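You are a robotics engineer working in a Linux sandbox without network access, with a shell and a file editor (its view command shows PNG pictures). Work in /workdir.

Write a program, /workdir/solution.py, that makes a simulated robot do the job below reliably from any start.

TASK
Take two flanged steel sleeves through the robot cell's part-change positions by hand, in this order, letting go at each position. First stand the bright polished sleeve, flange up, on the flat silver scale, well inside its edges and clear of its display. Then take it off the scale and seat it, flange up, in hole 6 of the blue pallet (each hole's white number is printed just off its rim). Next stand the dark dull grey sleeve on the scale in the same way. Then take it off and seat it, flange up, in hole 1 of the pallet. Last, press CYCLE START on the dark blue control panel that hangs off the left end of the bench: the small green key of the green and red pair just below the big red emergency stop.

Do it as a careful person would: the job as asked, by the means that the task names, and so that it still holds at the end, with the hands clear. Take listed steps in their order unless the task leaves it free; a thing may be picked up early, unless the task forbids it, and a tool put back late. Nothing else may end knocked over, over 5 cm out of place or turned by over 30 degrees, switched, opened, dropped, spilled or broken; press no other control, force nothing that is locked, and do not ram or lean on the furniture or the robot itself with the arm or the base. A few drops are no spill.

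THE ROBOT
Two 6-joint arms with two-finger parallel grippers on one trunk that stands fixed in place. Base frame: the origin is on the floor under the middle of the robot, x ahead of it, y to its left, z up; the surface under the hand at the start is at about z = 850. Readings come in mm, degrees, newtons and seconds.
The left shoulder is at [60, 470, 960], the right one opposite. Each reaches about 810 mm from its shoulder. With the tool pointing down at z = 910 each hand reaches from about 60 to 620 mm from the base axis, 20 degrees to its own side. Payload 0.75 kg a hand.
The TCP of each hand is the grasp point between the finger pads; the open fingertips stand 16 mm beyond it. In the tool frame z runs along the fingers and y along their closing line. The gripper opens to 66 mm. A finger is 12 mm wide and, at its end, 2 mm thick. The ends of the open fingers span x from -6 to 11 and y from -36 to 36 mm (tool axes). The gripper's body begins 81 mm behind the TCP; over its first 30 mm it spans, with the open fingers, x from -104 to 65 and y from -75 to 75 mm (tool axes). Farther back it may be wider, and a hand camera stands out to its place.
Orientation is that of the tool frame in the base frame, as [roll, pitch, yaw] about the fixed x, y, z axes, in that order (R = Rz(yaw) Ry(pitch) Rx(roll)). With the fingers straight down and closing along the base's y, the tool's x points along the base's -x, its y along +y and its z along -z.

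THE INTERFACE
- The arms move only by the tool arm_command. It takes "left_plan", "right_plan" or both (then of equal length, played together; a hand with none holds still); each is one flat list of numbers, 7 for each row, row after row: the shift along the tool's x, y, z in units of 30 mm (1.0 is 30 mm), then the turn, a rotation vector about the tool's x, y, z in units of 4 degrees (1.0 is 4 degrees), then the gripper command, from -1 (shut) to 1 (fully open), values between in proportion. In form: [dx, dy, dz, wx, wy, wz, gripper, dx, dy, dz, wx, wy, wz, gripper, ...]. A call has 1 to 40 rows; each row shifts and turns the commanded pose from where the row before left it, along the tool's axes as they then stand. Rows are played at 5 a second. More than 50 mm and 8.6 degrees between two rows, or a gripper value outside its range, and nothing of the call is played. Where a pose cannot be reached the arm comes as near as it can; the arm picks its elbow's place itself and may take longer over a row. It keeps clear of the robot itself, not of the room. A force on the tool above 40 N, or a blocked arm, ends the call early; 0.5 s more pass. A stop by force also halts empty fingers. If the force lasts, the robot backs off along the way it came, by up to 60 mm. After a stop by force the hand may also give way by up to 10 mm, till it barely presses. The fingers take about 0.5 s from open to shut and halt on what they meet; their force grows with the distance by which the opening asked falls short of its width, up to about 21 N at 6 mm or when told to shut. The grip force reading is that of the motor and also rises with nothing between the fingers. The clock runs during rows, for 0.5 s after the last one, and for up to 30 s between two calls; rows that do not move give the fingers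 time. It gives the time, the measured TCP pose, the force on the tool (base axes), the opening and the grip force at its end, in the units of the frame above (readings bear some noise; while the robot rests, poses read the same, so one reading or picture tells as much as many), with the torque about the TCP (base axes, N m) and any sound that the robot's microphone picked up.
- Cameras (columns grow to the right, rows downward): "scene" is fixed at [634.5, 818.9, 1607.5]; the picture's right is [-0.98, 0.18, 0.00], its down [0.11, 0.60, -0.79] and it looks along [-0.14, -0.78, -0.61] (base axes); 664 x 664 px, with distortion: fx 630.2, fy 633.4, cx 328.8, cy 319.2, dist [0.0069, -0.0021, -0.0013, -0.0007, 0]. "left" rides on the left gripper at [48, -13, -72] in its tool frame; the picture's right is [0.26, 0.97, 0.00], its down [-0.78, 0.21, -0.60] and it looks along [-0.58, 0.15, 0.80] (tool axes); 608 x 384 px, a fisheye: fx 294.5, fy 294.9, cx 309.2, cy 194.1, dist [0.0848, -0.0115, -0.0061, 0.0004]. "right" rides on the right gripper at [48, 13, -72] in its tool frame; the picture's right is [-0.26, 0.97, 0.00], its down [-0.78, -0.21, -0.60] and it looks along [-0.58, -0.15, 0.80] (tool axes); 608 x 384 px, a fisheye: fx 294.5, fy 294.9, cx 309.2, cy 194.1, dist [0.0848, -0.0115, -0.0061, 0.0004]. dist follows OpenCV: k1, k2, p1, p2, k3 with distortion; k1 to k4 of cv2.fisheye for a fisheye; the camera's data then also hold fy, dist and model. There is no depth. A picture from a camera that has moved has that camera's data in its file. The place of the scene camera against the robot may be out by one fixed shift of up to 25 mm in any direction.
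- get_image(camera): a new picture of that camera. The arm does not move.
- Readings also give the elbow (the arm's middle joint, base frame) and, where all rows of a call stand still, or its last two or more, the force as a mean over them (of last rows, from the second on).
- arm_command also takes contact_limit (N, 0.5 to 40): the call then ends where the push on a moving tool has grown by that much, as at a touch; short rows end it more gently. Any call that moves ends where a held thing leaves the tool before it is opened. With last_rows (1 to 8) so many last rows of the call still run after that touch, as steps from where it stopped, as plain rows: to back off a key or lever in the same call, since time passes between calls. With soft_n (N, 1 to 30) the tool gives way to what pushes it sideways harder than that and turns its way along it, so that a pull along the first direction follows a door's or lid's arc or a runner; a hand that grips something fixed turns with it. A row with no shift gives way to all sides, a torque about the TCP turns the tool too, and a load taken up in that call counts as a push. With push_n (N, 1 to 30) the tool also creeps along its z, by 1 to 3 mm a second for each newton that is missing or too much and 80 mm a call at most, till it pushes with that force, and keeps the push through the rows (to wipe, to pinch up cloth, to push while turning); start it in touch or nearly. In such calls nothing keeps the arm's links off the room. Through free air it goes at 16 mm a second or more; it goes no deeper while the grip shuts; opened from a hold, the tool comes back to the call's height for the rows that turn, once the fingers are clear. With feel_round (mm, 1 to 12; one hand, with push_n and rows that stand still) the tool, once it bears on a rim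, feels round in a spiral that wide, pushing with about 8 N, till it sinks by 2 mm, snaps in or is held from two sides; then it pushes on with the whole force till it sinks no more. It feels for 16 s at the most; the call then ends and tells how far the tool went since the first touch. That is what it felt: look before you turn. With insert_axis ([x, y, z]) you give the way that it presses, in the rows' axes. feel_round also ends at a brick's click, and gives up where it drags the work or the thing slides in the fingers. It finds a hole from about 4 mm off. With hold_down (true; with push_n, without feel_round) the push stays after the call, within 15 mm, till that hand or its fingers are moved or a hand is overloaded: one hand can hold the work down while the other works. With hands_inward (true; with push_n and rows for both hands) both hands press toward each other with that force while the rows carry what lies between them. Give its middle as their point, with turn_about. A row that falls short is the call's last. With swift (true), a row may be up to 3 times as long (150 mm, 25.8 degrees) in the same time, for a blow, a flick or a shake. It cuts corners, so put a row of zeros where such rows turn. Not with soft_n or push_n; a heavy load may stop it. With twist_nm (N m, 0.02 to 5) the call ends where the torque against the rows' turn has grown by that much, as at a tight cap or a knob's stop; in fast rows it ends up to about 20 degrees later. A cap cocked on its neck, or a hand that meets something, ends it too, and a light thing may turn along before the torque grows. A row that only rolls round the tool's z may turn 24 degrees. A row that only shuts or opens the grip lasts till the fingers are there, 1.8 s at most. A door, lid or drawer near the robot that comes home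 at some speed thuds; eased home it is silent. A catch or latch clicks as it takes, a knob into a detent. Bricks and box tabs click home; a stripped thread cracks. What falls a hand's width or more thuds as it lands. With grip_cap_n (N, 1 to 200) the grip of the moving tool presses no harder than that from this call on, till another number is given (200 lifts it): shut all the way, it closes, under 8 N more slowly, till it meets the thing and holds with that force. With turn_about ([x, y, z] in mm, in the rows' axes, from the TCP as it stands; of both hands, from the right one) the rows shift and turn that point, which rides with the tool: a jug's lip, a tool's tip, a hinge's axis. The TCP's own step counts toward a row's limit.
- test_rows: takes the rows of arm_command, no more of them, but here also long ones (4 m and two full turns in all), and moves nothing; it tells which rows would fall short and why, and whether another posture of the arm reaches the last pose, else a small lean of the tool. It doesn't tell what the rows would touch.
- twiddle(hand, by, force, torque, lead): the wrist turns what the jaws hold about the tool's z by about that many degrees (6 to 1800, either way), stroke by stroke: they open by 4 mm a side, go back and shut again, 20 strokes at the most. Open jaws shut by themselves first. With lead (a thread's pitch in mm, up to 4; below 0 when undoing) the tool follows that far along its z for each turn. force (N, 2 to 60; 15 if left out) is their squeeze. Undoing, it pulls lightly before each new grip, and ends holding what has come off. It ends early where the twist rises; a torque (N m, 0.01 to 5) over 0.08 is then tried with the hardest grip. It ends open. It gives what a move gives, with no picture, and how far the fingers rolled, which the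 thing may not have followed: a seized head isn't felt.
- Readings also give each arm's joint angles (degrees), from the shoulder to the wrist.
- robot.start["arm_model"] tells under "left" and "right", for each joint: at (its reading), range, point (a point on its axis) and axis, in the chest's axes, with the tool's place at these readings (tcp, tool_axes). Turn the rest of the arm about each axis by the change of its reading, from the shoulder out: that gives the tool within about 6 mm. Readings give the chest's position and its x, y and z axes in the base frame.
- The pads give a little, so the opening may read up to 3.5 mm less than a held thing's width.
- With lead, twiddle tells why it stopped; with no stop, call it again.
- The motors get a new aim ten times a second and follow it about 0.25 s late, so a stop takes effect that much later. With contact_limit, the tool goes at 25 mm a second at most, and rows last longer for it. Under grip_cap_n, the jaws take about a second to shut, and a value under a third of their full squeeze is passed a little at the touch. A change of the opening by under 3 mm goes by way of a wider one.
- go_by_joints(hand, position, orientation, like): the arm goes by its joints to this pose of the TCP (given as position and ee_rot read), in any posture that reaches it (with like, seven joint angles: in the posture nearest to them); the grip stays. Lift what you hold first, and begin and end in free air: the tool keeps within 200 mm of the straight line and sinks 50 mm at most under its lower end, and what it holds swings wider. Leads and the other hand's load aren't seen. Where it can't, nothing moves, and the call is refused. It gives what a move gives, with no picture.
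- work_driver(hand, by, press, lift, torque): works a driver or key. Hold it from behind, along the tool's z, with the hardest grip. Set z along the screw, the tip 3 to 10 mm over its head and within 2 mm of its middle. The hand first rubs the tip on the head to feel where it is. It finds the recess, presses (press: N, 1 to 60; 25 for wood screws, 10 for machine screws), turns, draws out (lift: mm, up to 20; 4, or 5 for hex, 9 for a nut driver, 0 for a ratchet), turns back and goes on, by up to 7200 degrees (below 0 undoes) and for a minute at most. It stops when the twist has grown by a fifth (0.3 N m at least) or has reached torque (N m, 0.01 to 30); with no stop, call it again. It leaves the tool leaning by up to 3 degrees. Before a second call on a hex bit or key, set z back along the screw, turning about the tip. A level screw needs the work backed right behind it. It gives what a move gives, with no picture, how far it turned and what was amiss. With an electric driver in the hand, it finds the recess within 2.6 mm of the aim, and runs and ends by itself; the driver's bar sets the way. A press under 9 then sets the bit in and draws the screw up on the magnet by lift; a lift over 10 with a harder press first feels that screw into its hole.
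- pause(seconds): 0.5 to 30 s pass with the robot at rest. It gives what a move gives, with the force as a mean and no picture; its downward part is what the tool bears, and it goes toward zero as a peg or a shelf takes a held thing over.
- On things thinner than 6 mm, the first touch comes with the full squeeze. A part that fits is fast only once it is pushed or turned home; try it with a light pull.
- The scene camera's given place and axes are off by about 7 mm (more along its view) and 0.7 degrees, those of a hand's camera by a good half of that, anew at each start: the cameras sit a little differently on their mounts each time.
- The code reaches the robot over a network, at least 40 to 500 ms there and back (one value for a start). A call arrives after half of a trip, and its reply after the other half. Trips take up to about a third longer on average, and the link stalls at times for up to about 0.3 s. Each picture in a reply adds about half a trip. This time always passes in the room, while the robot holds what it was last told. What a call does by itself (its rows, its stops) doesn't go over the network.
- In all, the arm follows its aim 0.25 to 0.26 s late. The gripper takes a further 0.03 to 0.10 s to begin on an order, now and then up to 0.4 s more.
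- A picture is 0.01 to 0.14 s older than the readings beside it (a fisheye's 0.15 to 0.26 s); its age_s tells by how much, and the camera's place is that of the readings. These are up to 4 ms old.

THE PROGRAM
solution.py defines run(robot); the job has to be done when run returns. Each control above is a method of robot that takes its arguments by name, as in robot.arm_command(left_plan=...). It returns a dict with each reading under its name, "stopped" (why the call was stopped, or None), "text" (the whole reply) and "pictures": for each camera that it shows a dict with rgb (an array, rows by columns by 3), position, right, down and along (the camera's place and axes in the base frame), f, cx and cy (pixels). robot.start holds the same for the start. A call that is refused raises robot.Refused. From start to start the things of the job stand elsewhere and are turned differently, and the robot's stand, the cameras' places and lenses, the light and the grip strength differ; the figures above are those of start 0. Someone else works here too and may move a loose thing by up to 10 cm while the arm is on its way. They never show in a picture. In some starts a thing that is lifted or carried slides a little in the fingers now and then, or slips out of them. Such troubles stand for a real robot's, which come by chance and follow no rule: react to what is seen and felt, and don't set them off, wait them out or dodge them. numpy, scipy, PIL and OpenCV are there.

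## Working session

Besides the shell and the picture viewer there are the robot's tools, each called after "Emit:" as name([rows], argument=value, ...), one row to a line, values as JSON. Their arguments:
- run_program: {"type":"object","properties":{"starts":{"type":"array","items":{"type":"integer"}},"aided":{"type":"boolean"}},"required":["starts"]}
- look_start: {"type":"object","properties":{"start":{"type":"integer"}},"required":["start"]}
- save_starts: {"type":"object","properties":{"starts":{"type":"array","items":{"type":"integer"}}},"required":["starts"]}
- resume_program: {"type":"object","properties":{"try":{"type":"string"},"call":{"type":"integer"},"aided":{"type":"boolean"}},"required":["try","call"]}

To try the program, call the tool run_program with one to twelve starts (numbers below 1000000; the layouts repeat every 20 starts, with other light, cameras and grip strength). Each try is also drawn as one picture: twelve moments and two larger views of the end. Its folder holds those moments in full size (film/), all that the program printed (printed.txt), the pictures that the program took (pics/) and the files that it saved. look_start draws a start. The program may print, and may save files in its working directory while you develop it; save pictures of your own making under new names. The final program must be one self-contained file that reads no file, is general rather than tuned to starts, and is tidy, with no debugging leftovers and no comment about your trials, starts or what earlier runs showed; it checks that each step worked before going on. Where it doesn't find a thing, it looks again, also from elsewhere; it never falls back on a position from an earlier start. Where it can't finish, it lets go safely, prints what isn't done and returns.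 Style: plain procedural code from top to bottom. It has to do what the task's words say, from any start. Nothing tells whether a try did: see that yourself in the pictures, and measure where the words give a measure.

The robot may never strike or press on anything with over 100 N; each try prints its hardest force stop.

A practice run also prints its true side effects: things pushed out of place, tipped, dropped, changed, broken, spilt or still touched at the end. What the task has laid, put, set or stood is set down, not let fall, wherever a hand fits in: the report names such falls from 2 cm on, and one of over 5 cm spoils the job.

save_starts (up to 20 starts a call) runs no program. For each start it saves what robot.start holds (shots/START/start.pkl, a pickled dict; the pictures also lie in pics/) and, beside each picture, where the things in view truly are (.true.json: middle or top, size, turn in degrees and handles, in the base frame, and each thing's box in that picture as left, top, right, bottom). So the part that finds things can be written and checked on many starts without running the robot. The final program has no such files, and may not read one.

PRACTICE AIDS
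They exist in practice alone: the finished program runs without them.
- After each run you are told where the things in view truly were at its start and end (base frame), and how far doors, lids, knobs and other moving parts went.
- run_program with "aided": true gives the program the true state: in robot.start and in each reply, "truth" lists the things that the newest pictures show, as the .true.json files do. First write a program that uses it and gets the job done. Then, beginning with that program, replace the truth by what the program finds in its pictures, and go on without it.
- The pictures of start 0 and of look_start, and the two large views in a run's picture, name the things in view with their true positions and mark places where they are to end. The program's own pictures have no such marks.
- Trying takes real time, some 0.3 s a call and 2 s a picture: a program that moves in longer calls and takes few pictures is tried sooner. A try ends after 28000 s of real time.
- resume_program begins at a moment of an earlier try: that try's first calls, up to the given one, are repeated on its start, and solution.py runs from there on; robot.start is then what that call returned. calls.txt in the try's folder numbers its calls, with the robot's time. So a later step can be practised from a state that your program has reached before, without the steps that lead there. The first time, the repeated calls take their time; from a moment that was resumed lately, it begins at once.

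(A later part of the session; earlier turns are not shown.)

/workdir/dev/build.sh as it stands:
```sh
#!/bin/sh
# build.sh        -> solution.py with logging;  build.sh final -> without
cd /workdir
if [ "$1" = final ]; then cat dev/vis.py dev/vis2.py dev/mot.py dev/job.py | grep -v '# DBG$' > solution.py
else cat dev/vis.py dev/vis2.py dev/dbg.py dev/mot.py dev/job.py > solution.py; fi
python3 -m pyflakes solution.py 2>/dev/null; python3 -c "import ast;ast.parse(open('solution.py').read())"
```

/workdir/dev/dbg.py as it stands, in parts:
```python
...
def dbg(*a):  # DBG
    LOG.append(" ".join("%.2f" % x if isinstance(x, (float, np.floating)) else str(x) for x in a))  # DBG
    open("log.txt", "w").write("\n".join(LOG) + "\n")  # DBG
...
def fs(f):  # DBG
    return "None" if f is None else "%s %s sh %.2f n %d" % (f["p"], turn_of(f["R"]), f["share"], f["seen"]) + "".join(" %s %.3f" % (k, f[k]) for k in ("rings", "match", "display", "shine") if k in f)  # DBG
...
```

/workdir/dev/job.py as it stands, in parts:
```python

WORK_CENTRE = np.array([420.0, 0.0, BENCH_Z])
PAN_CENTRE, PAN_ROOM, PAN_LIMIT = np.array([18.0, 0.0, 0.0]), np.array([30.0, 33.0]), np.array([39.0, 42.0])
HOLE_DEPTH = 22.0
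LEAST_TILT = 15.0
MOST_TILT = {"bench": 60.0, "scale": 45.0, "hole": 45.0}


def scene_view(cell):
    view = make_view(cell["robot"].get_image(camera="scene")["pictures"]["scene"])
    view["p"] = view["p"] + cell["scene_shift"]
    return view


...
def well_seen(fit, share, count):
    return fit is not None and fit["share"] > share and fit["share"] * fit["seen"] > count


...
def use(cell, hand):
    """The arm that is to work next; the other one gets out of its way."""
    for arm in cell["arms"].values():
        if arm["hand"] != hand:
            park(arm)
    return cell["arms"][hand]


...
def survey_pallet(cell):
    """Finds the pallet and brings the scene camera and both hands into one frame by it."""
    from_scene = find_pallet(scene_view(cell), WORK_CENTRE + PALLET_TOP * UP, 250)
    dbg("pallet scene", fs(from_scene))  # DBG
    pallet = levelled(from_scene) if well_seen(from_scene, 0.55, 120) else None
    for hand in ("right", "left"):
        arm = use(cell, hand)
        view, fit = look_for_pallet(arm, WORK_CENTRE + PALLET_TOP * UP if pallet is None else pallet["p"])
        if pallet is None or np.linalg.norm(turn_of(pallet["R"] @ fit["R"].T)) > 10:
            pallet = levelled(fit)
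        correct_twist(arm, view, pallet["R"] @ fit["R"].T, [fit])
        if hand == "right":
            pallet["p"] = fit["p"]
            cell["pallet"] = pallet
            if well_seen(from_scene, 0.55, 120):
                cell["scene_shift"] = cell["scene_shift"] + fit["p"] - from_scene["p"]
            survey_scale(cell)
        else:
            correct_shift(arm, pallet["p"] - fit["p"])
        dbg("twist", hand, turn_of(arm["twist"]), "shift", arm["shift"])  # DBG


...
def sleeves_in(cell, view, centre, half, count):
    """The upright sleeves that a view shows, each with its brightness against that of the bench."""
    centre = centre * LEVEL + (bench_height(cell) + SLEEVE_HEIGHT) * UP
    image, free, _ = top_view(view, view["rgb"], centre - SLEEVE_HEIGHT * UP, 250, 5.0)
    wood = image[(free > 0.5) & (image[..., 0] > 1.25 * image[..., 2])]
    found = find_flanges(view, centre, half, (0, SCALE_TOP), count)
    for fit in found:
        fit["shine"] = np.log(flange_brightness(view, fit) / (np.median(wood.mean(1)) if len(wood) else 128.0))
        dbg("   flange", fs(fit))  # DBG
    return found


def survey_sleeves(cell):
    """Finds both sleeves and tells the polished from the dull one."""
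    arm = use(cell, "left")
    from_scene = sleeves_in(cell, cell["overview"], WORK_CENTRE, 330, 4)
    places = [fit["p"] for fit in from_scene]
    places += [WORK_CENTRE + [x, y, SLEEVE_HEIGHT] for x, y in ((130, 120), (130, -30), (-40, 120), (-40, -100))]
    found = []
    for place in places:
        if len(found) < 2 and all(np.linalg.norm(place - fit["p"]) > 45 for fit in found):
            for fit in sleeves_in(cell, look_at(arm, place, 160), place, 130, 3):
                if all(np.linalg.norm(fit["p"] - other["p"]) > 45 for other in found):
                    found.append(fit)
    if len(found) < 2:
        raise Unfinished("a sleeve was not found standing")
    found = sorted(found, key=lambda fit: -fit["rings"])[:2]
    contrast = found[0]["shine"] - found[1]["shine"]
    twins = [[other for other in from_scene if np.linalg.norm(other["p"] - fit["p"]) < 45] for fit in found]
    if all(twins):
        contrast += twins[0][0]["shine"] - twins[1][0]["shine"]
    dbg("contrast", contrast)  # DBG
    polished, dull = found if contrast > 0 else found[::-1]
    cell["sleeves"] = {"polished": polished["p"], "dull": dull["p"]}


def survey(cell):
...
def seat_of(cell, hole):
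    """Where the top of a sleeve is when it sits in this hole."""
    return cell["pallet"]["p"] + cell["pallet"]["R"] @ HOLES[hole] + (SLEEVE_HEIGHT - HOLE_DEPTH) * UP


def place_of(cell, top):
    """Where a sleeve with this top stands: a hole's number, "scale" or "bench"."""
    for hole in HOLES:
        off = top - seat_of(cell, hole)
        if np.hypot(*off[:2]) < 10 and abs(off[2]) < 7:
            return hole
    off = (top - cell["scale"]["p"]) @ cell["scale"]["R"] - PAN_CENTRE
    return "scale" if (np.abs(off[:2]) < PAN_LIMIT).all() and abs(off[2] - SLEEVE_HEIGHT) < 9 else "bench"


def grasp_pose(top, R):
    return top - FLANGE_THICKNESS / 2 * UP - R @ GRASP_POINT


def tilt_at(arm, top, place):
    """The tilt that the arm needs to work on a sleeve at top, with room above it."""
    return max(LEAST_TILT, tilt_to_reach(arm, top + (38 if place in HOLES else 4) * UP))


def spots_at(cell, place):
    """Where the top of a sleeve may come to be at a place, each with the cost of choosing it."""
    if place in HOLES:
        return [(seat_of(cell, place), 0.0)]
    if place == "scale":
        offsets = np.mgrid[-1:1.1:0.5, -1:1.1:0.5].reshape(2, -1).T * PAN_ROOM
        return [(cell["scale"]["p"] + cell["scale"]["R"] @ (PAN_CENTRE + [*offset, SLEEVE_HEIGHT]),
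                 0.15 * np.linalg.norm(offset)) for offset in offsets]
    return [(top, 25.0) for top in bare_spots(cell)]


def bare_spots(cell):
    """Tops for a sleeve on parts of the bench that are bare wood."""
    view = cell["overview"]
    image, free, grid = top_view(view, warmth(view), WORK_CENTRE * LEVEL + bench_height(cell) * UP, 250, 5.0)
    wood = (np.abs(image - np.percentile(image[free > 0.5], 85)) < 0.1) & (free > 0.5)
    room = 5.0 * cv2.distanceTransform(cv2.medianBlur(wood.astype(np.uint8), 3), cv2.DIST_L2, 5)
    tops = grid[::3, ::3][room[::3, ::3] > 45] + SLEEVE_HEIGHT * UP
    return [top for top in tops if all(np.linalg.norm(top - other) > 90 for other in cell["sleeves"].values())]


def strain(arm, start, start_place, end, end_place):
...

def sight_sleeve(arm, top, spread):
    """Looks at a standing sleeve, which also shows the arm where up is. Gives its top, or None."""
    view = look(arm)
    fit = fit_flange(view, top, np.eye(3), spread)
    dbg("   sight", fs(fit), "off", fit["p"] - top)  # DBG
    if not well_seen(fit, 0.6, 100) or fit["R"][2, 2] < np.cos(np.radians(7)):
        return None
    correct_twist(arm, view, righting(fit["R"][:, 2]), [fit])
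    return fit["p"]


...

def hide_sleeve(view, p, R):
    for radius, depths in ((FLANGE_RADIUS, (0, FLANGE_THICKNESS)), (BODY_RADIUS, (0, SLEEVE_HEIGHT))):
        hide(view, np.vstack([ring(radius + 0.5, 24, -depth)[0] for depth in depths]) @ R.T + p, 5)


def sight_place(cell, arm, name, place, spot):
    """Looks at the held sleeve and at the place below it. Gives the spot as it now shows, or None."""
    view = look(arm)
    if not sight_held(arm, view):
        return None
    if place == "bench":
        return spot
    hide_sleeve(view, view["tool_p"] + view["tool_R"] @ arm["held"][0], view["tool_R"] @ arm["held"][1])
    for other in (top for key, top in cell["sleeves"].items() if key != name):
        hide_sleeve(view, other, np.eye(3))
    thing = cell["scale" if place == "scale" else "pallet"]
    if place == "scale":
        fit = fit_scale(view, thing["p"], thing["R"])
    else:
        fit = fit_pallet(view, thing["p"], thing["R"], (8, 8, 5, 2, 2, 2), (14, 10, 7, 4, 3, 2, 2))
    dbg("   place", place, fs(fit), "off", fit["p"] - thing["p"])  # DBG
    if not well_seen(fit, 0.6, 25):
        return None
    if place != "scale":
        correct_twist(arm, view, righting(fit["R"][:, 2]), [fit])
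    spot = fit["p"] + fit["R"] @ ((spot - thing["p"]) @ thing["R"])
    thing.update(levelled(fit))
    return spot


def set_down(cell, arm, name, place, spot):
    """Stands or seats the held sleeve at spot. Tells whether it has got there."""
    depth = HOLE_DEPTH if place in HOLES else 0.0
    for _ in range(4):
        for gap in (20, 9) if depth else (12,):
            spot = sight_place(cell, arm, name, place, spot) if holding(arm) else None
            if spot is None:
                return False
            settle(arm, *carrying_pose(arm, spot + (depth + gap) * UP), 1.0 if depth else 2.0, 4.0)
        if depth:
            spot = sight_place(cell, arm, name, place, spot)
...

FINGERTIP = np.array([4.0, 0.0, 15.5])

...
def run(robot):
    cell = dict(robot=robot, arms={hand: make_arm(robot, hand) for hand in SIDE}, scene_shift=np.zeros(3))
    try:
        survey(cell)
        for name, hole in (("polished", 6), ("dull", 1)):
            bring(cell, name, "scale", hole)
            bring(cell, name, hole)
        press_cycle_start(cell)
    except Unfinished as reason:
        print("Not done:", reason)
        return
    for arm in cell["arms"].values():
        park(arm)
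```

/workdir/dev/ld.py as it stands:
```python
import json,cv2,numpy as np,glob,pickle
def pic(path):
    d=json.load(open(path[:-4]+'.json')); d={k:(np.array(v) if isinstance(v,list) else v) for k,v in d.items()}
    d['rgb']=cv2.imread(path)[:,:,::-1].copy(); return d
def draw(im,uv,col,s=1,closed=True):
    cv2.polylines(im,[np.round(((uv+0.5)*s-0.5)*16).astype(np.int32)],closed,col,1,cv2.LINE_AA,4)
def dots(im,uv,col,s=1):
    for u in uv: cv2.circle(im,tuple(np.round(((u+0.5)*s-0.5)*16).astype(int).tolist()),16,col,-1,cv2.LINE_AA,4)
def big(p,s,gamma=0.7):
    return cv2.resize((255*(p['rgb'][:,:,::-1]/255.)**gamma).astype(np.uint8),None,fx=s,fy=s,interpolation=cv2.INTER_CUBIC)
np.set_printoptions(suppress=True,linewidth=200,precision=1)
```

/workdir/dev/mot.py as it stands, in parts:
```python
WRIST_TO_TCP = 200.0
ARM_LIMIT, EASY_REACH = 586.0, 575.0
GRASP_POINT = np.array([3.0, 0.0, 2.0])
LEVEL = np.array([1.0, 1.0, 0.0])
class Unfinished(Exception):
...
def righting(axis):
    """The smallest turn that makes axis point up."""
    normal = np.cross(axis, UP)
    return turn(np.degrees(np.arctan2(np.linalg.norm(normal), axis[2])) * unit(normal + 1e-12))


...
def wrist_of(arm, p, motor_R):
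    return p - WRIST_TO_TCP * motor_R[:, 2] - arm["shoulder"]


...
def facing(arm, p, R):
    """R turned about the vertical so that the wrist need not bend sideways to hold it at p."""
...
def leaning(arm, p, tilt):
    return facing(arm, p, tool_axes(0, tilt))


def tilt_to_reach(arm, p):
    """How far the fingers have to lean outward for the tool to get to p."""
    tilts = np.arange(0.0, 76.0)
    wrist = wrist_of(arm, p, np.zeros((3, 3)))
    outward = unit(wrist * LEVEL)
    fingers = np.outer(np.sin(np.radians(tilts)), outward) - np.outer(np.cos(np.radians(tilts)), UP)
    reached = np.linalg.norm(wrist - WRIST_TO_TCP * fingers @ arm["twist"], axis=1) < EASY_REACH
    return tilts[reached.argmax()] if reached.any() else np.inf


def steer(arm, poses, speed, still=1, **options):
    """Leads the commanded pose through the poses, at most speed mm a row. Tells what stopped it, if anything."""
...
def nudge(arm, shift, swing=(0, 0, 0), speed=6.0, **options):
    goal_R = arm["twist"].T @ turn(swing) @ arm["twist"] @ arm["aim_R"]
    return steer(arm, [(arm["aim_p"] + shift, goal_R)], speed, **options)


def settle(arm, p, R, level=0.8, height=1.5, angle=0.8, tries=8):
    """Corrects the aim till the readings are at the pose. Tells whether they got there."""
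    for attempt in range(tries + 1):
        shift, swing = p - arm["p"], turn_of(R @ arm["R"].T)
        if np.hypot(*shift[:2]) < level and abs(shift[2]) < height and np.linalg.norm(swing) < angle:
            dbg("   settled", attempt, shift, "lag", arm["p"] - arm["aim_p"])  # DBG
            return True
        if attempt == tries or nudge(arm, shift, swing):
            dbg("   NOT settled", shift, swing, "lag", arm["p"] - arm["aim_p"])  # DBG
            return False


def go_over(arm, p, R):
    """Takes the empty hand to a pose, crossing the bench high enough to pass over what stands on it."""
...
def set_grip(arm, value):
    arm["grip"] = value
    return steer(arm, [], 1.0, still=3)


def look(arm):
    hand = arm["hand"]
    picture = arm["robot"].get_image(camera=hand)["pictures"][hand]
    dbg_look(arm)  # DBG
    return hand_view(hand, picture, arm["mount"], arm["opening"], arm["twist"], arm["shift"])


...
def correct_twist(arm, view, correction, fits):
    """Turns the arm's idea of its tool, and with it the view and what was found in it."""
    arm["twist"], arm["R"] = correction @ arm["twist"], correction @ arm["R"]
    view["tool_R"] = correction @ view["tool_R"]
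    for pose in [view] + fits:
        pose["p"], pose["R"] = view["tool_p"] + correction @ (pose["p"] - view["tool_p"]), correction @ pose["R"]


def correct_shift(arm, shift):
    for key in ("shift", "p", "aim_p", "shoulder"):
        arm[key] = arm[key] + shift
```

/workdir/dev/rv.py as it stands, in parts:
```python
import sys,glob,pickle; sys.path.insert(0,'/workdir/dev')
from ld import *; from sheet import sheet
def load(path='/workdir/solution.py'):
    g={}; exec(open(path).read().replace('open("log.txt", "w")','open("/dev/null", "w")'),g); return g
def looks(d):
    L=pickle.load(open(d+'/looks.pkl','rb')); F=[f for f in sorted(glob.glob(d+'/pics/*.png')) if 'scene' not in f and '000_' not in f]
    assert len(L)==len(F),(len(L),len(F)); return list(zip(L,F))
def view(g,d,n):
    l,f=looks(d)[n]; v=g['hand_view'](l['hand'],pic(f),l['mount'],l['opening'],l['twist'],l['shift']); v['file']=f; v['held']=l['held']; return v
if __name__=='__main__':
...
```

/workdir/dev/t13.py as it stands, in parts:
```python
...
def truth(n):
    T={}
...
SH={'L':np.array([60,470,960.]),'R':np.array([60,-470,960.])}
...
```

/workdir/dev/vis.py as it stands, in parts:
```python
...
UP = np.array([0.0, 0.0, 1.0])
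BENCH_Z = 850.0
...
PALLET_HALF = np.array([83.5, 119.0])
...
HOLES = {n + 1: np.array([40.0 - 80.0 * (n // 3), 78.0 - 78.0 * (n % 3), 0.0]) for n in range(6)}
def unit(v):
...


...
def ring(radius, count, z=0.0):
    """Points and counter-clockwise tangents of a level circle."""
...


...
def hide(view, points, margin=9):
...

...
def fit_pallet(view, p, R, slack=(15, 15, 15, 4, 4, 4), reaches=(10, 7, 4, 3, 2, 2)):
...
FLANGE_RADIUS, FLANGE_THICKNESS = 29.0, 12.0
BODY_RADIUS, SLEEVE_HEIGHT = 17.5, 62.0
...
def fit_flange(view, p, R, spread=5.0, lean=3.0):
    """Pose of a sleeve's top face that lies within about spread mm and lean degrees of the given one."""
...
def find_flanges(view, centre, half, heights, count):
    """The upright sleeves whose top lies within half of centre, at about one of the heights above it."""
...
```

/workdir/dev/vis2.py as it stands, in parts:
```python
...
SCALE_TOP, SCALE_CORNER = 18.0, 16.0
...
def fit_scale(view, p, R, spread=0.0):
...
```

View /workdir/dev/z.png

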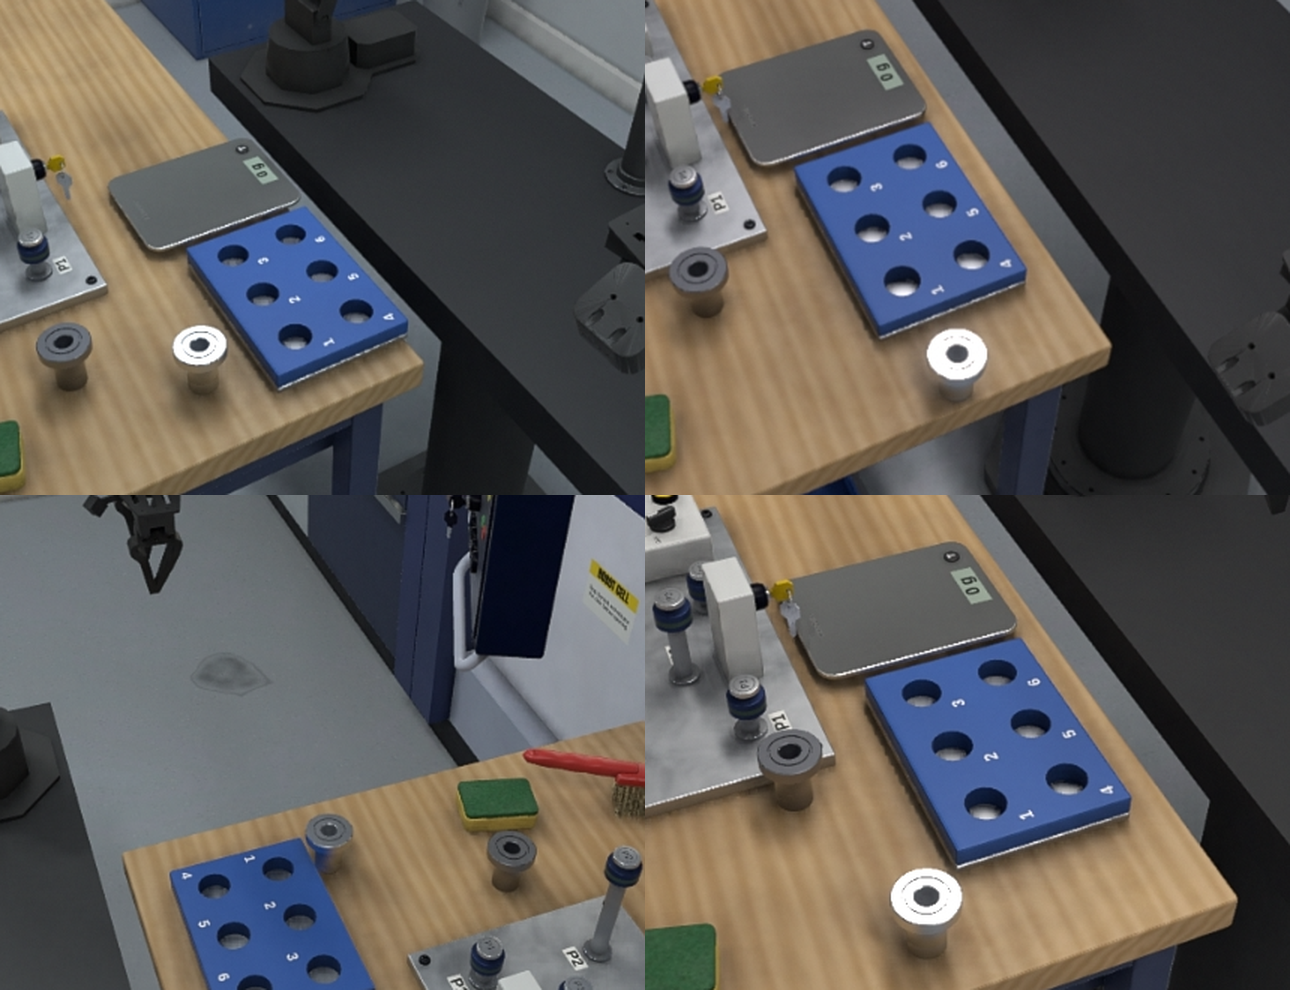

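```bash
cd /workdir; cp dev/job.py dev/job_old.py; cp dev/mot.py dev/mot_old.py; python3 - <<'E'
import re
m=open('dev/mot.py').read()
m=m.replace("ARM_LIMIT, EASY_REACH = 586.0, 575.0","""# Distances from shoulder to wrist. On an arm that is nearly straight, the joints' friction reads as a
# large force on the tool, and the more so under load.
ARM_LIMIT, EASY_REACH, LOADED_REACH = 590.0, 575.0, 552.0""")
m=m.replace("def tilt_to_reach(arm, p):","def tilt_to_reach(arm, p, reach=EASY_REACH):").replace("axis=1) < EASY_REACH","axis=1) < reach")
m=m.replace('''def settle(arm,''','''def reach_of(arm):
    return np.linalg.norm(wrist_of(arm, arm["p"], arm["twist"].T @ arm["R"]))


def stroke(arm, rise, stretch):
    """Raises the wrist by rise while its distance from the shoulder grows by stretch."""
    wrist = wrist_of(arm, arm["aim_p"], arm["aim_R"])
    level = np.sqrt((np.linalg.norm(wrist) + stretch) ** 2 - (wrist[2] + rise) ** 2)
    return nudge(arm, level * unit(wrist * LEVEL) - wrist * LEVEL + rise * UP)


def settle(arm,''')
m=m.replace('''def correct_shift(arm, shift):
    for key in ("shift", "p", "aim_p", "shoulder"):
        arm[key] = arm[key] + shift''','''def correct_shift(arm, view, shift):
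    for pose, keys in ((arm, ("shift", "p", "aim_p", "shoulder")), (view, ("p", "tool_p"))):
        for key in keys:
            pose[key] = pose[key] + shift''')
open('dev/mot.py','w').write(m)

j=open('dev/job.py').read()
a=j.index("WORK_CENTRE ="); b=j.index("def scene_view")
j=j[:a]+'''WORK_CENTRE = np.array([420.0, 0.0, BENCH_Z])
PAN_CENTRE, PAN_ROOM, PAN_LIMIT = np.array([18.0, 0.0, 0.0]), np.array([24.0, 27.0]), np.array([39.0, 42.0])
# Flat spots between the pallet's holes, where a sleeve can rest while it changes hands.
RESTS = [np.array([x, y, 0.0]) for x in (-40, 0, 40) for y in (-39, 0, 39) if x == 0 or y != 0]
HOLE_DEPTH, CLEARANCE = 22.0, 18.0
LEAST_TILT, MOST_EXACT_TILT, MOST_TILT = 15.0, 40.0, 58.0


'''+j[b:]
j=j.replace('correct_shift(arm, pallet["p"] - fit["p"])','correct_shift(arm, view, pallet["p"] - fit["p"])')
j=j.replace("find_flanges(view, centre, half, (0, SCALE_TOP), count)","find_flanges(view, centre, half, (2, 15, 28), count)")
j=j.replace('''    dbg("contrast", contrast)  # DBG
''','''    dbg("contrast", contrast)  # DBG
    for name, top in cell["sleeves"].items():
        stayed = [np.linalg.norm(fit["p"] - top) < 20 for fit in found]
        contrast += (1.5 if name == "polished" else -1.5) * (int(stayed[0]) - int(stayed[1]))
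''')
a=j.index("def place_of"); b=j.index("def sight_sleeve")
j=j[:a]+'''def place_of(cell, top):
    """Where a sleeve with this top stands: a hole's number, "scale", "pallet" or "bench"."""
    for hole in HOLES:
        off = top - seat_of(cell, hole)
        if np.hypot(*off[:2]) < 10 and abs(off[2]) < 7:
            return hole
    for place, centre, half in (("scale", PAN_CENTRE, PAN_LIMIT), ("pallet", 0.0, PALLET_HALF)):
        off = (top - cell[place]["p"]) @ cell[place]["R"] - centre
        if (np.abs(off[:2]) < half).all() and abs(off[2] - SLEEVE_HEIGHT) < 9:
            return place
    return "bench"


def others(cell, name):
    return [top for key, top in cell["sleeves"].items() if key != name]


def grasp_pose(top, R):
    return top - FLANGE_THICKNESS / 2 * UP - R @ GRASP_POINT


def spots_at(cell, name, place):
    """Where the top of a sleeve may come to be at a place, each with the cost of choosing it."""
    if place in HOLES:
        return [(seat_of(cell, place), 0.0)]
    if place == "scale":
        offsets = np.mgrid[-1:1.1:0.5, -1:1.1:0.5, 0:1].reshape(3, -1).T * [*PAN_ROOM, 0]
        spots = [(PAN_CENTRE + offset, 0.15 * np.linalg.norm(offset)) for offset in offsets]
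    else:
        spots = [(rest, 0.5 * (56 - min(np.linalg.norm(rest - hole) for hole in HOLES.values()))) for rest in RESTS]
    spots = [(cell[place]["p"] + cell[place]["R"] @ spot + SLEEVE_HEIGHT * UP, cost) for spot, cost in spots]
    return [spot for spot in spots if all(np.linalg.norm(spot[0] - other) > 85 for other in others(cell, name))]


def strain(cell, arm, start, end, place):
    """How awkward it is for an arm to take a sleeve from start to end, and the tilt of its fingers for that."""
    height = cell["pallet"]["p"][2] + CLEARANCE + SLEEVE_HEIGHT - FLANGE_THICKNESS / 2
    take, put = (tilt_to_reach(arm, top * LEVEL + height * UP, LOADED_REACH) for top in (start, end))
    if tilt_to_reach(arm, start, ARM_LIMIT - 2) <= MOST_TILT:
        take = min(take, MOST_TILT)
    tilt = max(LEAST_TILT, take, put)
    if tilt > (MOST_TILT if place == "pallet" else MOST_EXACT_TILT):
        return np.inf, tilt
    over_fixture = arm["hand"] == "right" and tilt > 30 and place_of(cell, start) == "bench"
    return max(tilt, 25) + 80 * over_fixture + 40 * cell["mishaps"].count((arm["hand"], place)), tilt


def ways(cell, name, start, place):
    """All the ways to take a sleeve from start to a place in one move: cost, hand, tilt and spot."""
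    found = []
    for spot, cost in spots_at(cell, name, place):
        for hand, arm in cell["arms"].items():
            awkward, tilt = strain(cell, arm, start, spot, place)
            if awkward < np.inf:
                found.append((cost + awkward, hand, tilt, spot))
    return found


def plan_move(cell, name, goal, after):
    """Hand, tilt, spot and place of the next move: to goal itself, or to a rest from which goal is easier."""
    plans = []
    for place, onward, detour in ((goal, after, 70), ("pallet", goal, 300)):
        for cost, hand, tilt, spot in ways(cell, name, cell["sleeves"][name], place):
            rest_of_way = min([way[0] for way in ways(cell, name, spot, onward)] + [detour]) if onward else 0
            plans.append((cost + rest_of_way + (60 if after and place == "pallet" else 0), hand, tilt, spot, place))
    if not plans:
        raise Unfinished(f"the {name} sleeve is out of reach")
    best = min(plans, key=lambda plan: plan[0])
    dbg("PLAN", name, cell["sleeves"][name], place_of(cell, cell["sleeves"][name]), "->", *best)  # DBG
    return best[1:]


'''+j[b:]
a=j.index("def sight_sleeve"); b=j.index("FINGERTIP =")
j=j[:a]+'''def hide_sleeve(view, p, R):
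    for radius, depths in ((FLANGE_RADIUS, (0, FLANGE_THICKNESS)), (BODY_RADIUS, (0, SLEEVE_HEIGHT))):
        hide(view, np.vstack([ring(radius + 0.5, 24, -depth)[0] for depth in depths]) @ R.T + p, 5)


def align(cell, arm, view, place, fits=()):
    """Corrects the arm's idea of its pose, and the fits with it, by the scale or pallet. Tells whether that was seen."""
    if place == "scale":
        thing = cell["scale"]
        fit = fit_scale(view, thing["p"], thing["R"], 8)
    else:
        thing = cell["pallet"]
        fit = max((fit_pallet(view, thing["p"] + shift, thing["R"], (8, 8, 5, 2, 2, 2), (14, 10, 7, 4, 3, 2, 2))
                   for shift in ((0, 0, 0), (8, 0, 0), (-8, 0, 0), (0, 8, 0), (0, -8, 0))), key=lambda f: f["share"] * f["seen"])
    dbg("   align", place, fs(fit), "off", fit["p"] - thing["p"])  # DBG
    if not well_seen(fit, 0.6, 22):
        return False
    if place != "scale":
        correct_twist(arm, view, righting(fit["R"][:, 2]), [fit, *fits])
        correct_twist(arm, view, thing["R"] @ fit["R"].T, [fit, *fits])
    correct_shift(arm, view, thing["p"] - fit["p"])
    for other in fits:
        other["p"] = other["p"] + thing["p"] - fit["p"]
    return True


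def sight_sleeve(cell, arm, name, spread):
    """Looks at a standing sleeve, which also shows the arm where up is. Tells whether it is about where it was."""
    view = look(arm)
    top = cell["sleeves"][name]
    fit = fit_flange(view, top, np.eye(3), spread)
    dbg("   sight", fs(fit), "off", fit["p"] - top)  # DBG
    if not well_seen(fit, 0.6, 100) or fit["R"][2, 2] < np.cos(np.radians(7)):
        return False
    correct_twist(arm, view, righting(fit["R"][:, 2]), [fit])
    place = place_of(cell, top)
    if place != "bench" and spread > 6:
        for other in others(cell, name) + [fit["p"]]:
            hide_sleeve(view, other, np.eye(3))
        align(cell, arm, view, place, [fit])
    cell["sleeves"][name] = fit["p"]
    return True


def holding(arm):
    return abs(arm["opening"] - 2 * FLANGE_RADIUS + 1.5) < 3.5


def held_pose(arm, view):
    return view["tool_p"] + view["tool_R"] @ arm["held"][0], view["tool_R"] @ arm["held"][1]


def sight_held(arm, view):
    """Updates the pose of the held sleeve in the tool's frame. Tells whether it was seen."""
    p, R = held_pose(arm, view)
    for spread, lean in ((4, 3), (12, 8)):
        fit = fit_flange(view, p, R, spread, lean)
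        dbg("   held", fs(fit), "tool", view["tool_R"].T @ (fit["p"] - view["tool_p"]))  # DBG
        if well_seen(fit, 0.65, 80):
            arm["held"] = view["tool_R"].T @ (fit["p"] - view["tool_p"]), view["tool_R"].T @ fit["R"]
            return True
    return False


def let_go(arm):
    arm["held"] = None
    set_grip(arm, 1.0)
    nudge(arm, 22 * UP - 12 * arm["R"][:, 2])
    nudge(arm, 30 * UP - 50 * arm["R"][:, 2], speed=15.0)


def grasp(cell, arm, name, tilt):
    """Closes the fingers on a sleeve's flange. Tells whether it is held."""
    R = leaning(arm, cell["sleeves"][name], tilt)
    go_over(arm, grasp_pose(cell["sleeves"][name], R) - 70 * R[:, 2] + 35 * UP, R)
    for spread, back, rise in ((22, 38, 0.9 * max(tilt - 25, 0)), (6, 0, 0)):
        if not sight_sleeve(cell, arm, name, spread):
            return False
        top = cell["sleeves"][name]
        R = leaning(arm, top, tilt)
        settle(arm, grasp_pose(top, R) - back * R[:, 2] + rise * UP, R, 1.0 + back / 40, 1.5 + back / 12)
    off = (grasp_pose(top, R) - arm["p"]) @ R
    dbg("grasp off", off, "reach", reach_of(arm))  # DBG
    if np.linalg.norm(off) < 4:
        arm["held"] = (top - arm["p"]) @ arm["R"], arm["R"].T
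        set_grip(arm, -1.0)
        dbg("opening", arm["opening"])  # DBG
        if holding(arm):
            return True
    let_go(arm)
    return False


def draw_in(arm):
    """Bends an outstretched arm under load, by strokes in which shoulder and elbow never work against each other."""
    strokes = [(28, 4)] + 6 * [(30, 2), (32, 2), (-26, -2), (-36, -11)]
    for rise, stretch in strokes:
        if reach_of(arm) < LOADED_REACH or not holding(arm):
            break
        stroke(arm, rise, stretch)
        dbg("    stroke", rise, arm["p"], "lag", arm["p"] - arm["aim_p"], "reach", reach_of(arm), arm["force"])  # DBG


def lift(arm, height):
    """Raises the held sleeve straight up by height, in steps that keep it over its spot. Tells whether it got there."""
    goal = arm["p"] + height * UP
    for _ in range(24):
        shift = goal - arm["p"]
        dbg("    lift", shift, "lag", arm["p"] - arm["aim_p"], arm["force"], arm["opening"])  # DBG
        if shift[2] < 3 or not holding(arm) or nudge(arm, 0.8 * shift * LEVEL + 8 * UP):
            break
    return holding(arm) and arm["p"][2] > goal[2] - 3


def lower(arm, goal, beyond=12.0):
    """Lowers the held sleeve straight down till it bears on something. Tells how far above goal the tool is then."""
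    for _ in range(60):
        shift = goal - arm["p"]
        dbg("    lower", shift, "lag", arm["p"] - arm["aim_p"], arm["force"], arm["opening"])  # DBG
        if arm["p"][2] - arm["aim_p"][2] > 5 or shift[2] > beyond or nudge(arm, 0.6 * shift * LEVEL - 4 * UP):
            break
    return arm["p"][2] - goal[2]


def carrying_pose(arm, top):
    """The pose of the tool that holds the sleeve upright with its top at top."""
    R = facing(arm, top, righting(arm["R"] @ arm["held"][1][:, 2]) @ arm["R"])
    return top - R @ arm["held"][0], R


def carry(cell, arm, name, spot):
    """Lifts the sleeve over what lies on its way and takes it to above spot. Tells whether it got there."""
    highest = cell["pallet"]["p"][2]
    for other in others(cell, name):
        if np.linalg.norm((np.linspace(arm["p"], spot, 30) - other) * LEVEL, axis=1).min() < 75:
            highest = max(highest, other[2])
    for speed in (14.0, 8.0, 5.0):
        draw_in(arm)
        p, R = carrying_pose(arm, spot * LEVEL + (highest + CLEARANCE + SLEEVE_HEIGHT) * UP)
        if lift(arm, p[2] - arm["p"][2]):
            if not steer(arm, [(p + (arm["aim_p"][2] - arm["p"][2]) * UP, arm["twist"].T @ R)], speed):
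                dbg("carried", arm["p"], "lag", arm["p"] - arm["aim_p"], arm["opening"], "reach", reach_of(arm))  # DBG
                return holding(arm)
    return False


def sight_place(cell, arm, name, place):
    """Looks at the held sleeve and at the place below it. Tells whether both were seen."""
    view = look(arm)
    top, axes = held_pose(arm, view)
    seen = (view["p"] - top) @ axes[:, 2] > 6 and sight_held(arm, view)
    hide_sleeve(view, *held_pose(arm, view))
    for other in others(cell, name):
        hide_sleeve(view, other, np.eye(3))
    return align(cell, arm, view, place) and seen


def set_down(cell, arm, name, place, spot):
    """Stands or seats the held sleeve at spot. Tells whether it has got there."""
    depth = HOLE_DEPTH if place in HOLES else 0.0
    hovers = ((20, 1.0), (9, 1.0), (7, 0.8)) if depth else ((12, 2.0),)
    for _ in range(4):
        for gap, exactness in hovers:
            if not holding(arm) or not (sight_place(cell, arm, name, place) or place == "pallet"):
                return False
            settle(arm, *carrying_pose(arm, spot + (depth + gap) * UP), exactness, 4.0, tries=6)
        short = lower(arm, carrying_pose(arm, spot)[0])
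        dbg("short", short)  # DBG
        if abs(short) < (7 if depth else 11) and holding(arm):
            cell["sleeves"][name] = spot
            return True
        lift(arm, depth + CLEARANCE - short)
    return False


def move_sleeve(cell, name, goal, after):
    """One move of a sleeve toward goal. Tells whether it ended where it was meant to."""
    hand, tilt, spot, place = plan_move(cell, name, goal, after)
    arm = use(cell, hand)
    if not grasp(cell, arm, name, tilt):
        return False
    placed = carry(cell, arm, name, spot) and set_down(cell, arm, name, place, spot)
    if not placed and holding(arm):
        cell["mishaps"].append((hand, place))
        rest = min(spots_at(cell, name, "pallet"), key=lambda spot: np.linalg.norm(spot[0] - arm["shoulder"]) + 8 * spot[1])[0]
        dbg("PUT BACK", rest)  # DBG
        if not (carry(cell, arm, name, rest) and set_down(cell, arm, name, "pallet", rest)):
            lower(arm, arm["p"], 150.0)
    nudge(arm, 4 * UP)
    let_go(arm)
    placed = placed and sight_sleeve(cell, arm, name, 8)
    dbg("NOW", name, placed, cell["sleeves"][name], place_of(cell, cell["sleeves"][name]))  # DBG
    return placed and place_of(cell, cell["sleeves"][name]) == place


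def bring(cell, name, goal, after=None):
    for _ in range(9):
        if place_of(cell, cell["sleeves"][name]) == goal:
            return
        if not move_sleeve(cell, name, goal, after):
            survey(cell)
    raise Unfinished(f"the {name} sleeve did not get to its place")


'''+j[b:]
j=j.replace('scene_shift=np.zeros(3))','scene_shift=np.zeros(3),\n                sleeves={}, mishaps=[])')
open('dev/job.py','w').write(j)
E
dev/build.sh
cat > dev/t18.py <<'E'
import sys; sys.path.insert(0,'dev')
from t13 import truth,SH
from rv import load
import numpy as np,time
g=load(); g['dbg']=lambda *a:None
for n in range(20):
    T=truth(n); C=np.array(T['pallet nest 6']['top'])+[40,78,0] if 'pallet nest 6' in T else np.array(T['pallet nest 1']['top'])-[40,78,0]
    C[2]=880
    cell=dict(pallet=dict(p=C,R=np.eye(3)),scale=dict(p=C+[10,-230,-12],R=np.eye(3)),mishaps=[],
      arms={h:dict(hand=h,shoulder=SH[h[0].upper()],twist=np.eye(3)) for h in('left','right')},
      sleeves={k:np.array(T[k+' sleeve']['centre'])+[0,0,31] for k in('polished','dull')})
    o='%2d '%n; t=time.time()
    for name,hole in(('polished',6),('dull',1)):
        o+=' | '
        for goal,after in(('scale',hole),(hole,None)):
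            for i in range(5):
                if g['place_of'](cell,cell['sleeves'][name])==goal: break
                h,tilt,spot,place=g['plan_move'](cell,name,goal,after); cell['sleeves'][name]=spot
                ref=cell['scale']['p']+[18,0,0] if place=='scale' else C
                o+='%s%d>%s%s '%(h[0],tilt,place,'' if place in(1,6) else '(%d,%d)'%tuple((spot-ref)[:2].round()))
    print(o,'%.1fs'%(time.time()-t))
E
python3 dev/t18.py
```

```text
 0  | l15>pallet(0,-39) r15>scale(0,0) r15>6  | l46>pallet(0,39) r29>scale(0,0) r29>pallet(0,39) l15>1  0.8s
 1  | l15>pallet(0,-39) r15>scale(0,0) r15>6  | l58>pallet(0,39) r31>scale(0,0) r31>pallet(0,39) l15>1  0.9s
 2  | l23>pallet(0,-39) r15>scale(0,0) r15>6  | l58>pallet(0,39) r16>scale(0,0) r31>1  0.9s
 3  | l15>pallet(0,-39) r15>scale(0,0) r15>6  | l41>pallet(0,39) r27>scale(0,0) r27>pallet(0,39) l15>1  0.9s
 4  | l15>pallet(0,39) r15>scale(0,0) r15>6  | l31>pallet(0,39) r15>scale(0,0) r25>1  0.9s
 5  | l17>pallet(0,-39) r15>scale(0,0) r15>6  | l51>pallet(0,0) r24>scale(0,0) r24>pallet(0,0) l15>1  0.8s
 6  | l15>pallet(0,-39) r30>scale(0,0) r15>6  | l56>pallet(40,-39) r36>scale(0,0) r36>pallet(40,-39) l15>1  0.8s
 7  | l20>pallet(0,-39) r15>scale(0,0) r15>6  | l44>pallet(0,39) r30>scale(0,0) r30>pallet(0,39) l15>1  0.9s
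 8  | l15>pallet(0,39) r20>scale(0,0) r15>6  | l58>pallet(0,39) r20>scale(0,0) r35>1  0.9s
 9  | l35>scale(-24,27) r15>6  | l35>scale(-24,27) l35>1  0.5s
10  | l15>pallet(0,-39) r15>scale(0,0) r15>6  | l46>pallet(0,39) r26>scale(0,0) r26>pallet(0,39) l15>1  1.1s
11  | l15>pallet(0,-39) r20>scale(0,0) r15>6  | l46>pallet(40,-39) r26>scale(0,0) r26>pallet(40,-39) l19>1  0.9s
12  | l40>scale(-24,27) r15>6  | r28>scale(-24,27) l40>1  0.4s
13  | l39>scale(-24,27) r15>6  | l39>scale(-24,27) l39>1  0.5s
14  | l30>scale(-24,27) r15>6  | l41>pallet(0,39) l30>scale(-24,27) l30>1  0.7s
15  | l22>pallet(0,-39) r15>scale(0,0) r15>6  | l55>pallet(0,39) r28>scale(0,0) r28>pallet(0,39) l15>1  0.8s
16  | l36>scale(-24,27) r15>6  | l36>scale(-24,27) l36>1  0.5s
17  | l15>pallet(0,-39) r15>scale(0,0) r15>6  | l58>pallet(0,39) r29>scale(0,0) r29>pallet(0,39) l15>1  1.0s
18  | l15>pallet(0,-39) r15>scale(0,0) r15>6  | l58>pallet(0,39) r31>scale(0,0) r31>pallet(0,39) l15>1  0.9s
19  | l35>scale(-24,27) r15>6  | l35>scale(-24,27) l35>1  0.5s
```

Emit:
run_program(starts=[0,8,9])

```text
start 0: the program ran to its end; ended at 636 s after 349 calls; force stops 2, the hardest at 40 N; side effects: none; picture: runs/008_start0/film.png
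truly, at the start (base frame, mm): polished sleeve middle [483.0, 124.0, 881.0], turned -126.0 degrees; bench scale pan top [379.0, -190.0, 868.0], turned -90.0 degrees; pallet nest 6 top [311.0, -38.0, 858.0], turned -90.0 degrees; dull sleeve middle [627.0, 99.0, 881.0], turned -159.0 degrees; pallet nest 1 top [391.0, 118.0, 858.0], turned -90.0 degrees; cycle start key middle [830.0, 374.0, 1118.0], slid to -0.0 (shut 0.0, open 2.0); bench scale tare button middle [275.0, -245.0, 869.0], slid to -0.0 (shut 0.0, open 2.0); path clear button middle [590.0, -488.0, 916.0], slid to -0.0 (shut 0.0, open 4.0); path selector middle [605.0, -435.0, 919.0], turned to 40.0 degrees (shut 0.0, open 120.0); fixture key middle [537.0, -240.0, 941.0], turned -90.0 degrees; touch pad five middle [585.0, -340.0, 911.0], slid to -0.0 (shut 0.0, open 5.0); plain spare fixture key middle [521.0, -240.0, 909.0], turned to 0.0 degrees (shut 0.0, open 80.0); bench scale middle [361.0, -190.0, 859.0], turned -90.0 degrees
truly, at the end (base frame, mm): polished sleeve middle [311.0, -38.0, 889.0], turned -140.0 degrees; bench scale pan top [379.0, -190.0, 868.0], turned -90.0 degrees; pallet nest 6 top [311.0, -38.0, 858.0], turned -90.0 degrees; dull sleeve middle [392.0, 119.0, 889.0], turned -172.0 degrees; pallet nest 1 top [391.0, 118.0, 858.0], turned -90.0 degrees; cycle start key middle [830.0, 374.0, 1118.0], slid to -0.0 (shut 0.0, open 2.0); cycle stop key middle [818.0, 349.0, 1118.0], slid to -0.0 (shut 0.0, open 2.0); control emergency stop middle [795.0, 371.0, 1192.0], slid to 0.0 (shut 0.0, open 6.0); count zero key middle [858.0, 431.0, 1150.0], slid to -0.0 (shut 0.0, open 2.0); alarm off button middle [838.0, 400.0, 1040.0], slid to -0.0 (shut 0.0, open 4.0); setup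 key ring middle [834.0, 473.0, 1089.0], turned to 0.0 degrees (shut 0.0, open 360.0); setup key middle [849.0, 465.0, 1100.0], turned -116.0 degrees; black spare setup key middle [834.0, 473.0, 1070.0], turned to -0.0 degrees (shut 0.0, open 80.0); setup key switch middle [861.0, 460.0, 1100.0], turned to -0.0 degrees (shut 0.0, open 90.0); lower out button middle [853.0, 431.0, 1040.0], slid to -0.0 (shut 0.0, open 4.0); feed stop key middle [870.0, 457.0, 1150.0], slid to -0.0 (shut 0.0, open 2.0)
truly, parts that move: cycle start key slides from 0 (shut) to 2 (open) mm: -0 at the start, -0 to -0 on the way, -0 at the end; bench scale tare button slides from 0 (shut) to 2 (open) mm: -0 at the start, -0 to -0 on the way, -0 at the end; path clear button slides from 0 (shut) to 4 (open) mm: -0 at the start, -0 to -0 on the way, -0 at the end; path selector turns from 0 (shut) to 120 (open) degrees: 40 at the start, 40 to 40 on the way, 40 at the end; touch pad five slides from 0 (shut) to 5 (open) mm: -0 at the start, -0 to -0 on the way, -0 at the end; plain spare fixture key turns from 0 (shut) to 80 (open) degrees: 0 at the start, 0 to 0 on the way, 0 at the end; touch pad one slides from 0 (shut) to 5 (open) mm: -0 at the start, -0 to -0 on the way, -0 at the end; touch pad three slides from 0 (shut) to 5 (open) mm: -0 at the start, -0 to -0 on the way, -0 at the end
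Not done: the CYCLE START key was lost from view

start 8: the program ran to its end; ended at 1380 s after 770 calls; force stops 10, the hardest at 41 N; side effects: none; picture: runs/008_start8/film.png
truly, at the start (base frame, mm): polished sleeve middle [428.0, 177.0, 881.0], turned 76.0 degrees; bench scale pan top [418.0, -254.0, 868.0], turned -90.0 degrees; pallet nest 6 top [350.0, -102.0, 858.0], turned -90.0 degrees; dull sleeve middle [618.0, -24.0, 881.0], turned 148.0 degrees; pallet nest 1 top [430.0, 54.0, 858.0], turned -90.0 degrees; cycle start key middle [830.0, 374.0, 1118.0], slid to -0.0 (shut 0.0, open 2.0); bench scale tare button middle [314.0, -309.0, 869.0], slid to -0.0 (shut 0.0, open 2.0); path clear button middle [590.0, -488.0, 916.0], slid to -0.0 (shut 0.0, open 4.0); bench scale middle [400.0, -254.0, 859.0], turned -90.0 degrees; path selector middle [605.0, -435.0, 919.0], turned to 40.0 degrees (shut 0.0, open 120.0); fixture key middle [537.0, -240.0, 941.0], turned -90.0 degrees; touch pad five middle [585.0, -340.0, 911.0], slid to -0.0 (shut 0.0, open 5.0); plain spare fixture key middle [521.0, -240.0, 909.0], turned to 0.0 degrees (shut 0.0, open 80.0)
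truly, at the end (base frame, mm): polished sleeve middle [348.0, -101.0, 889.0], turned 62.0 degrees; bench scale pan top [418.0, -254.0, 868.0], turned -90.0 degrees; pallet nest 6 top [349.0, -102.0, 858.0], turned -89.0 degrees; dull sleeve middle [428.0, 57.0, 889.0], turned 139.0 degrees; pallet nest 1 top [428.0, 55.0, 858.0], turned -89.0 degrees; cycle start key middle [830.0, 374.0, 1118.0], slid to -0.0 (shut 0.0, open 2.0); bench scale tare button middle [314.0, -309.0, 869.0], slid to -0.0 (shut 0.0, open 2.0); path clear button middle [590.0, -488.0, 916.0], slid to -0.0 (shut 0.0, open 4.0); bench scale middle [400.0, -254.0, 859.0], turned -90.0 degrees; path selector middle [605.0, -435.0, 919.0], turned to 40.0 degrees (shut 0.0, open 120.0); fixture key middle [537.0, -240.0, 941.0], turned -90.0 degrees; touch pad five middle [585.0, -340.0, 911.0], slid to -0.0 (shut 0.0, open 5.0); plain spare fixture key middle [521.0, -240.0, 909.0], turned to 0.0 degrees (shut 0.0, open 80.0)
truly, parts that move: cycle start key slides from 0 (shut) to 2 (open) mm: -0 at the start, -0 to 1.6 on the way, -0 at the end; bench scale tare button slides from 0 (shut) to 2 (open) mm: -0 at the start, -0 to -0 on the way, -0 at the end; path clear button slides from 0 (shut) to 4 (open) mm: -0 at the start, -0 to -0 on the way, -0 at the end; path selector turns from 0 (shut) to 120 (open) degrees: 40 at the start, 40 to 40 on the way, 40 at the end; touch pad five slides from 0 (shut) to 5 (open) mm: -0 at the start, -0 to -0 on the way, -0 at the end; plain spare fixture key turns from 0 (shut) to 80 (open) degrees: 0 at the start, 0 to 0 on the way, 0 at the end; touch pad one slides from 0 (shut) to 5 (open) mm: -0 at the start, -0 to -0 on the way, -0 at the end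; touch pad three slides from 0 (shut) to 5 (open) mm: -0 at the start, -0 to -0 on the way, -0 at the end

start 9: the program ran to its end; ended at 210 s after 89 calls; force stops 0; side effects: none; picture: runs/008_start9/film.png
truly, at the start (base frame, mm): polished sleeve middle [380.0, 174.0, 889.0], turned -90.0 degrees; bench scale pan top [368.0, -134.0, 868.0], turned -90.0 degrees; pallet nest 6 top [300.0, 18.0, 858.0], turned -90.0 degrees; dull sleeve middle [489.0, 110.0, 881.0], turned 146.0 degrees; pallet nest 1 top [380.0, 174.0, 858.0], turned -90.0 degrees; cycle start key middle [780.0, 374.0, 1118.0], slid to -0.0 (shut 0.0, open 2.0); path clear button middle [540.0, -488.0, 916.0], slid to -0.0 (shut 0.0, open 4.0); path selector middle [555.0, -435.0, 919.0], turned to 40.0 degrees (shut 0.0, open 120.0); fixture key middle [487.0, -240.0, 941.0], turned -90.0 degrees; touch pad five middle [535.0, -340.0, 911.0], slid to -0.0 (shut 0.0, open 5.0); fixture key ring middle [471.0, -240.0, 930.0], turned to 0.0 degrees (shut 0.0, open 360.0); fixture key switch middle [501.0, -240.0, 941.0], turned to -0.0 degrees (shut 0.0, open 90.0); plain spare fixture key middle [471.0, -240.0, 909.0], turned to 0.0 degrees (shut 0.0, open 80.0); bench scale tare button middle [264.0, -189.0, 869.0], slid to -0.0 (shut 0.0, open 2.0); touch pad six middle [655.0, -360.0, 991.0], slid to -0.0 (shut 0.0, open 5.0); parts pallet middle [340.0, 96.0, 865.0], turned -90.0 degrees
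truly, at the end (base frame, mm): polished sleeve middle [382.0, -71.0, 892.0], turned -81.0 degrees; bench scale pan top [368.0, -134.0, 868.0], turned -90.0 degrees; pallet nest 6 top [300.0, 18.0, 858.0], turned -90.0 degrees; dull sleeve middle [489.0, 110.0, 881.0], turned 146.0 degrees; pallet nest 1 top [380.0, 174.0, 858.0], turned -90.0 degrees; cycle start key middle [780.0, 374.0, 1118.0], slid to -0.0 (shut 0.0, open 2.0); bench scale middle [350.0, -134.0, 859.0], turned -90.0 degrees; parts pallet middle [340.0, 96.0, 865.0], turned -90.0 degrees; bench scale tare button middle [264.0, -189.0, 869.0], slid to -0.0 (shut 0.0, open 2.0); touch pad one middle [545.0, -140.0, 921.0], slid to -0.0 (shut 0.0, open 5.0); fixture key middle [487.0, -240.0, 941.0], turned -90.0 degrees; plain spare fixture key middle [471.0, -240.0, 909.0], turned to 0.0 degrees (shut 0.0, open 80.0); fixture key switch middle [501.0, -240.0, 941.0], turned to -0.0 degrees (shut 0.0, open 90.0); touch pad three middle [585.0, -240.0, 961.0], slid to -0.0 (shut 0.0, open 5.0); path clear button middle [540.0, -488.0, 916.0], slid to -0.0 (shut 0.0, open 4.0); path selector middle [555.0, -435.0, 919.0], turned to 40.0 degrees (shut 0.0, open 120.0)
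truly, parts that move: cycle start key slides from 0 (shut) to 2 (open) mm: -0 at the start, -0 to -0 on the way, -0 at the end; path clear button slides from 0 (shut) to 4 (open) mm: -0 at the start, -0 to -0 on the way, -0 at the end; path selector turns from 0 (shut) to 120 (open) degrees: 40 at the start, 40 to 40 on the way, 40 at the end; touch pad five slides from 0 (shut) to 5 (open) mm: -0 at the start, -0 to -0 on the way, -0 at the end; fixture key ring turns from 0 (shut) to 360 (open) degrees: 0 at the start, 0 to 0 on the way, 0 at the end; fixture key switch turns from 0 (shut) to 90 (open) degrees: -0 at the start, -0 to -0 on the way, -0 at the end; plain spare fixture key turns from 0 (shut) to 80 (open) degrees: 0 at the start, 0 to 0 on the way, 0 at the end; bench scale tare button slides from 0 (shut) to 2 (open) mm: -0 at the start, -0 to -0 on the way, -0 at the end
Not done: a sleeve was not found standing
```

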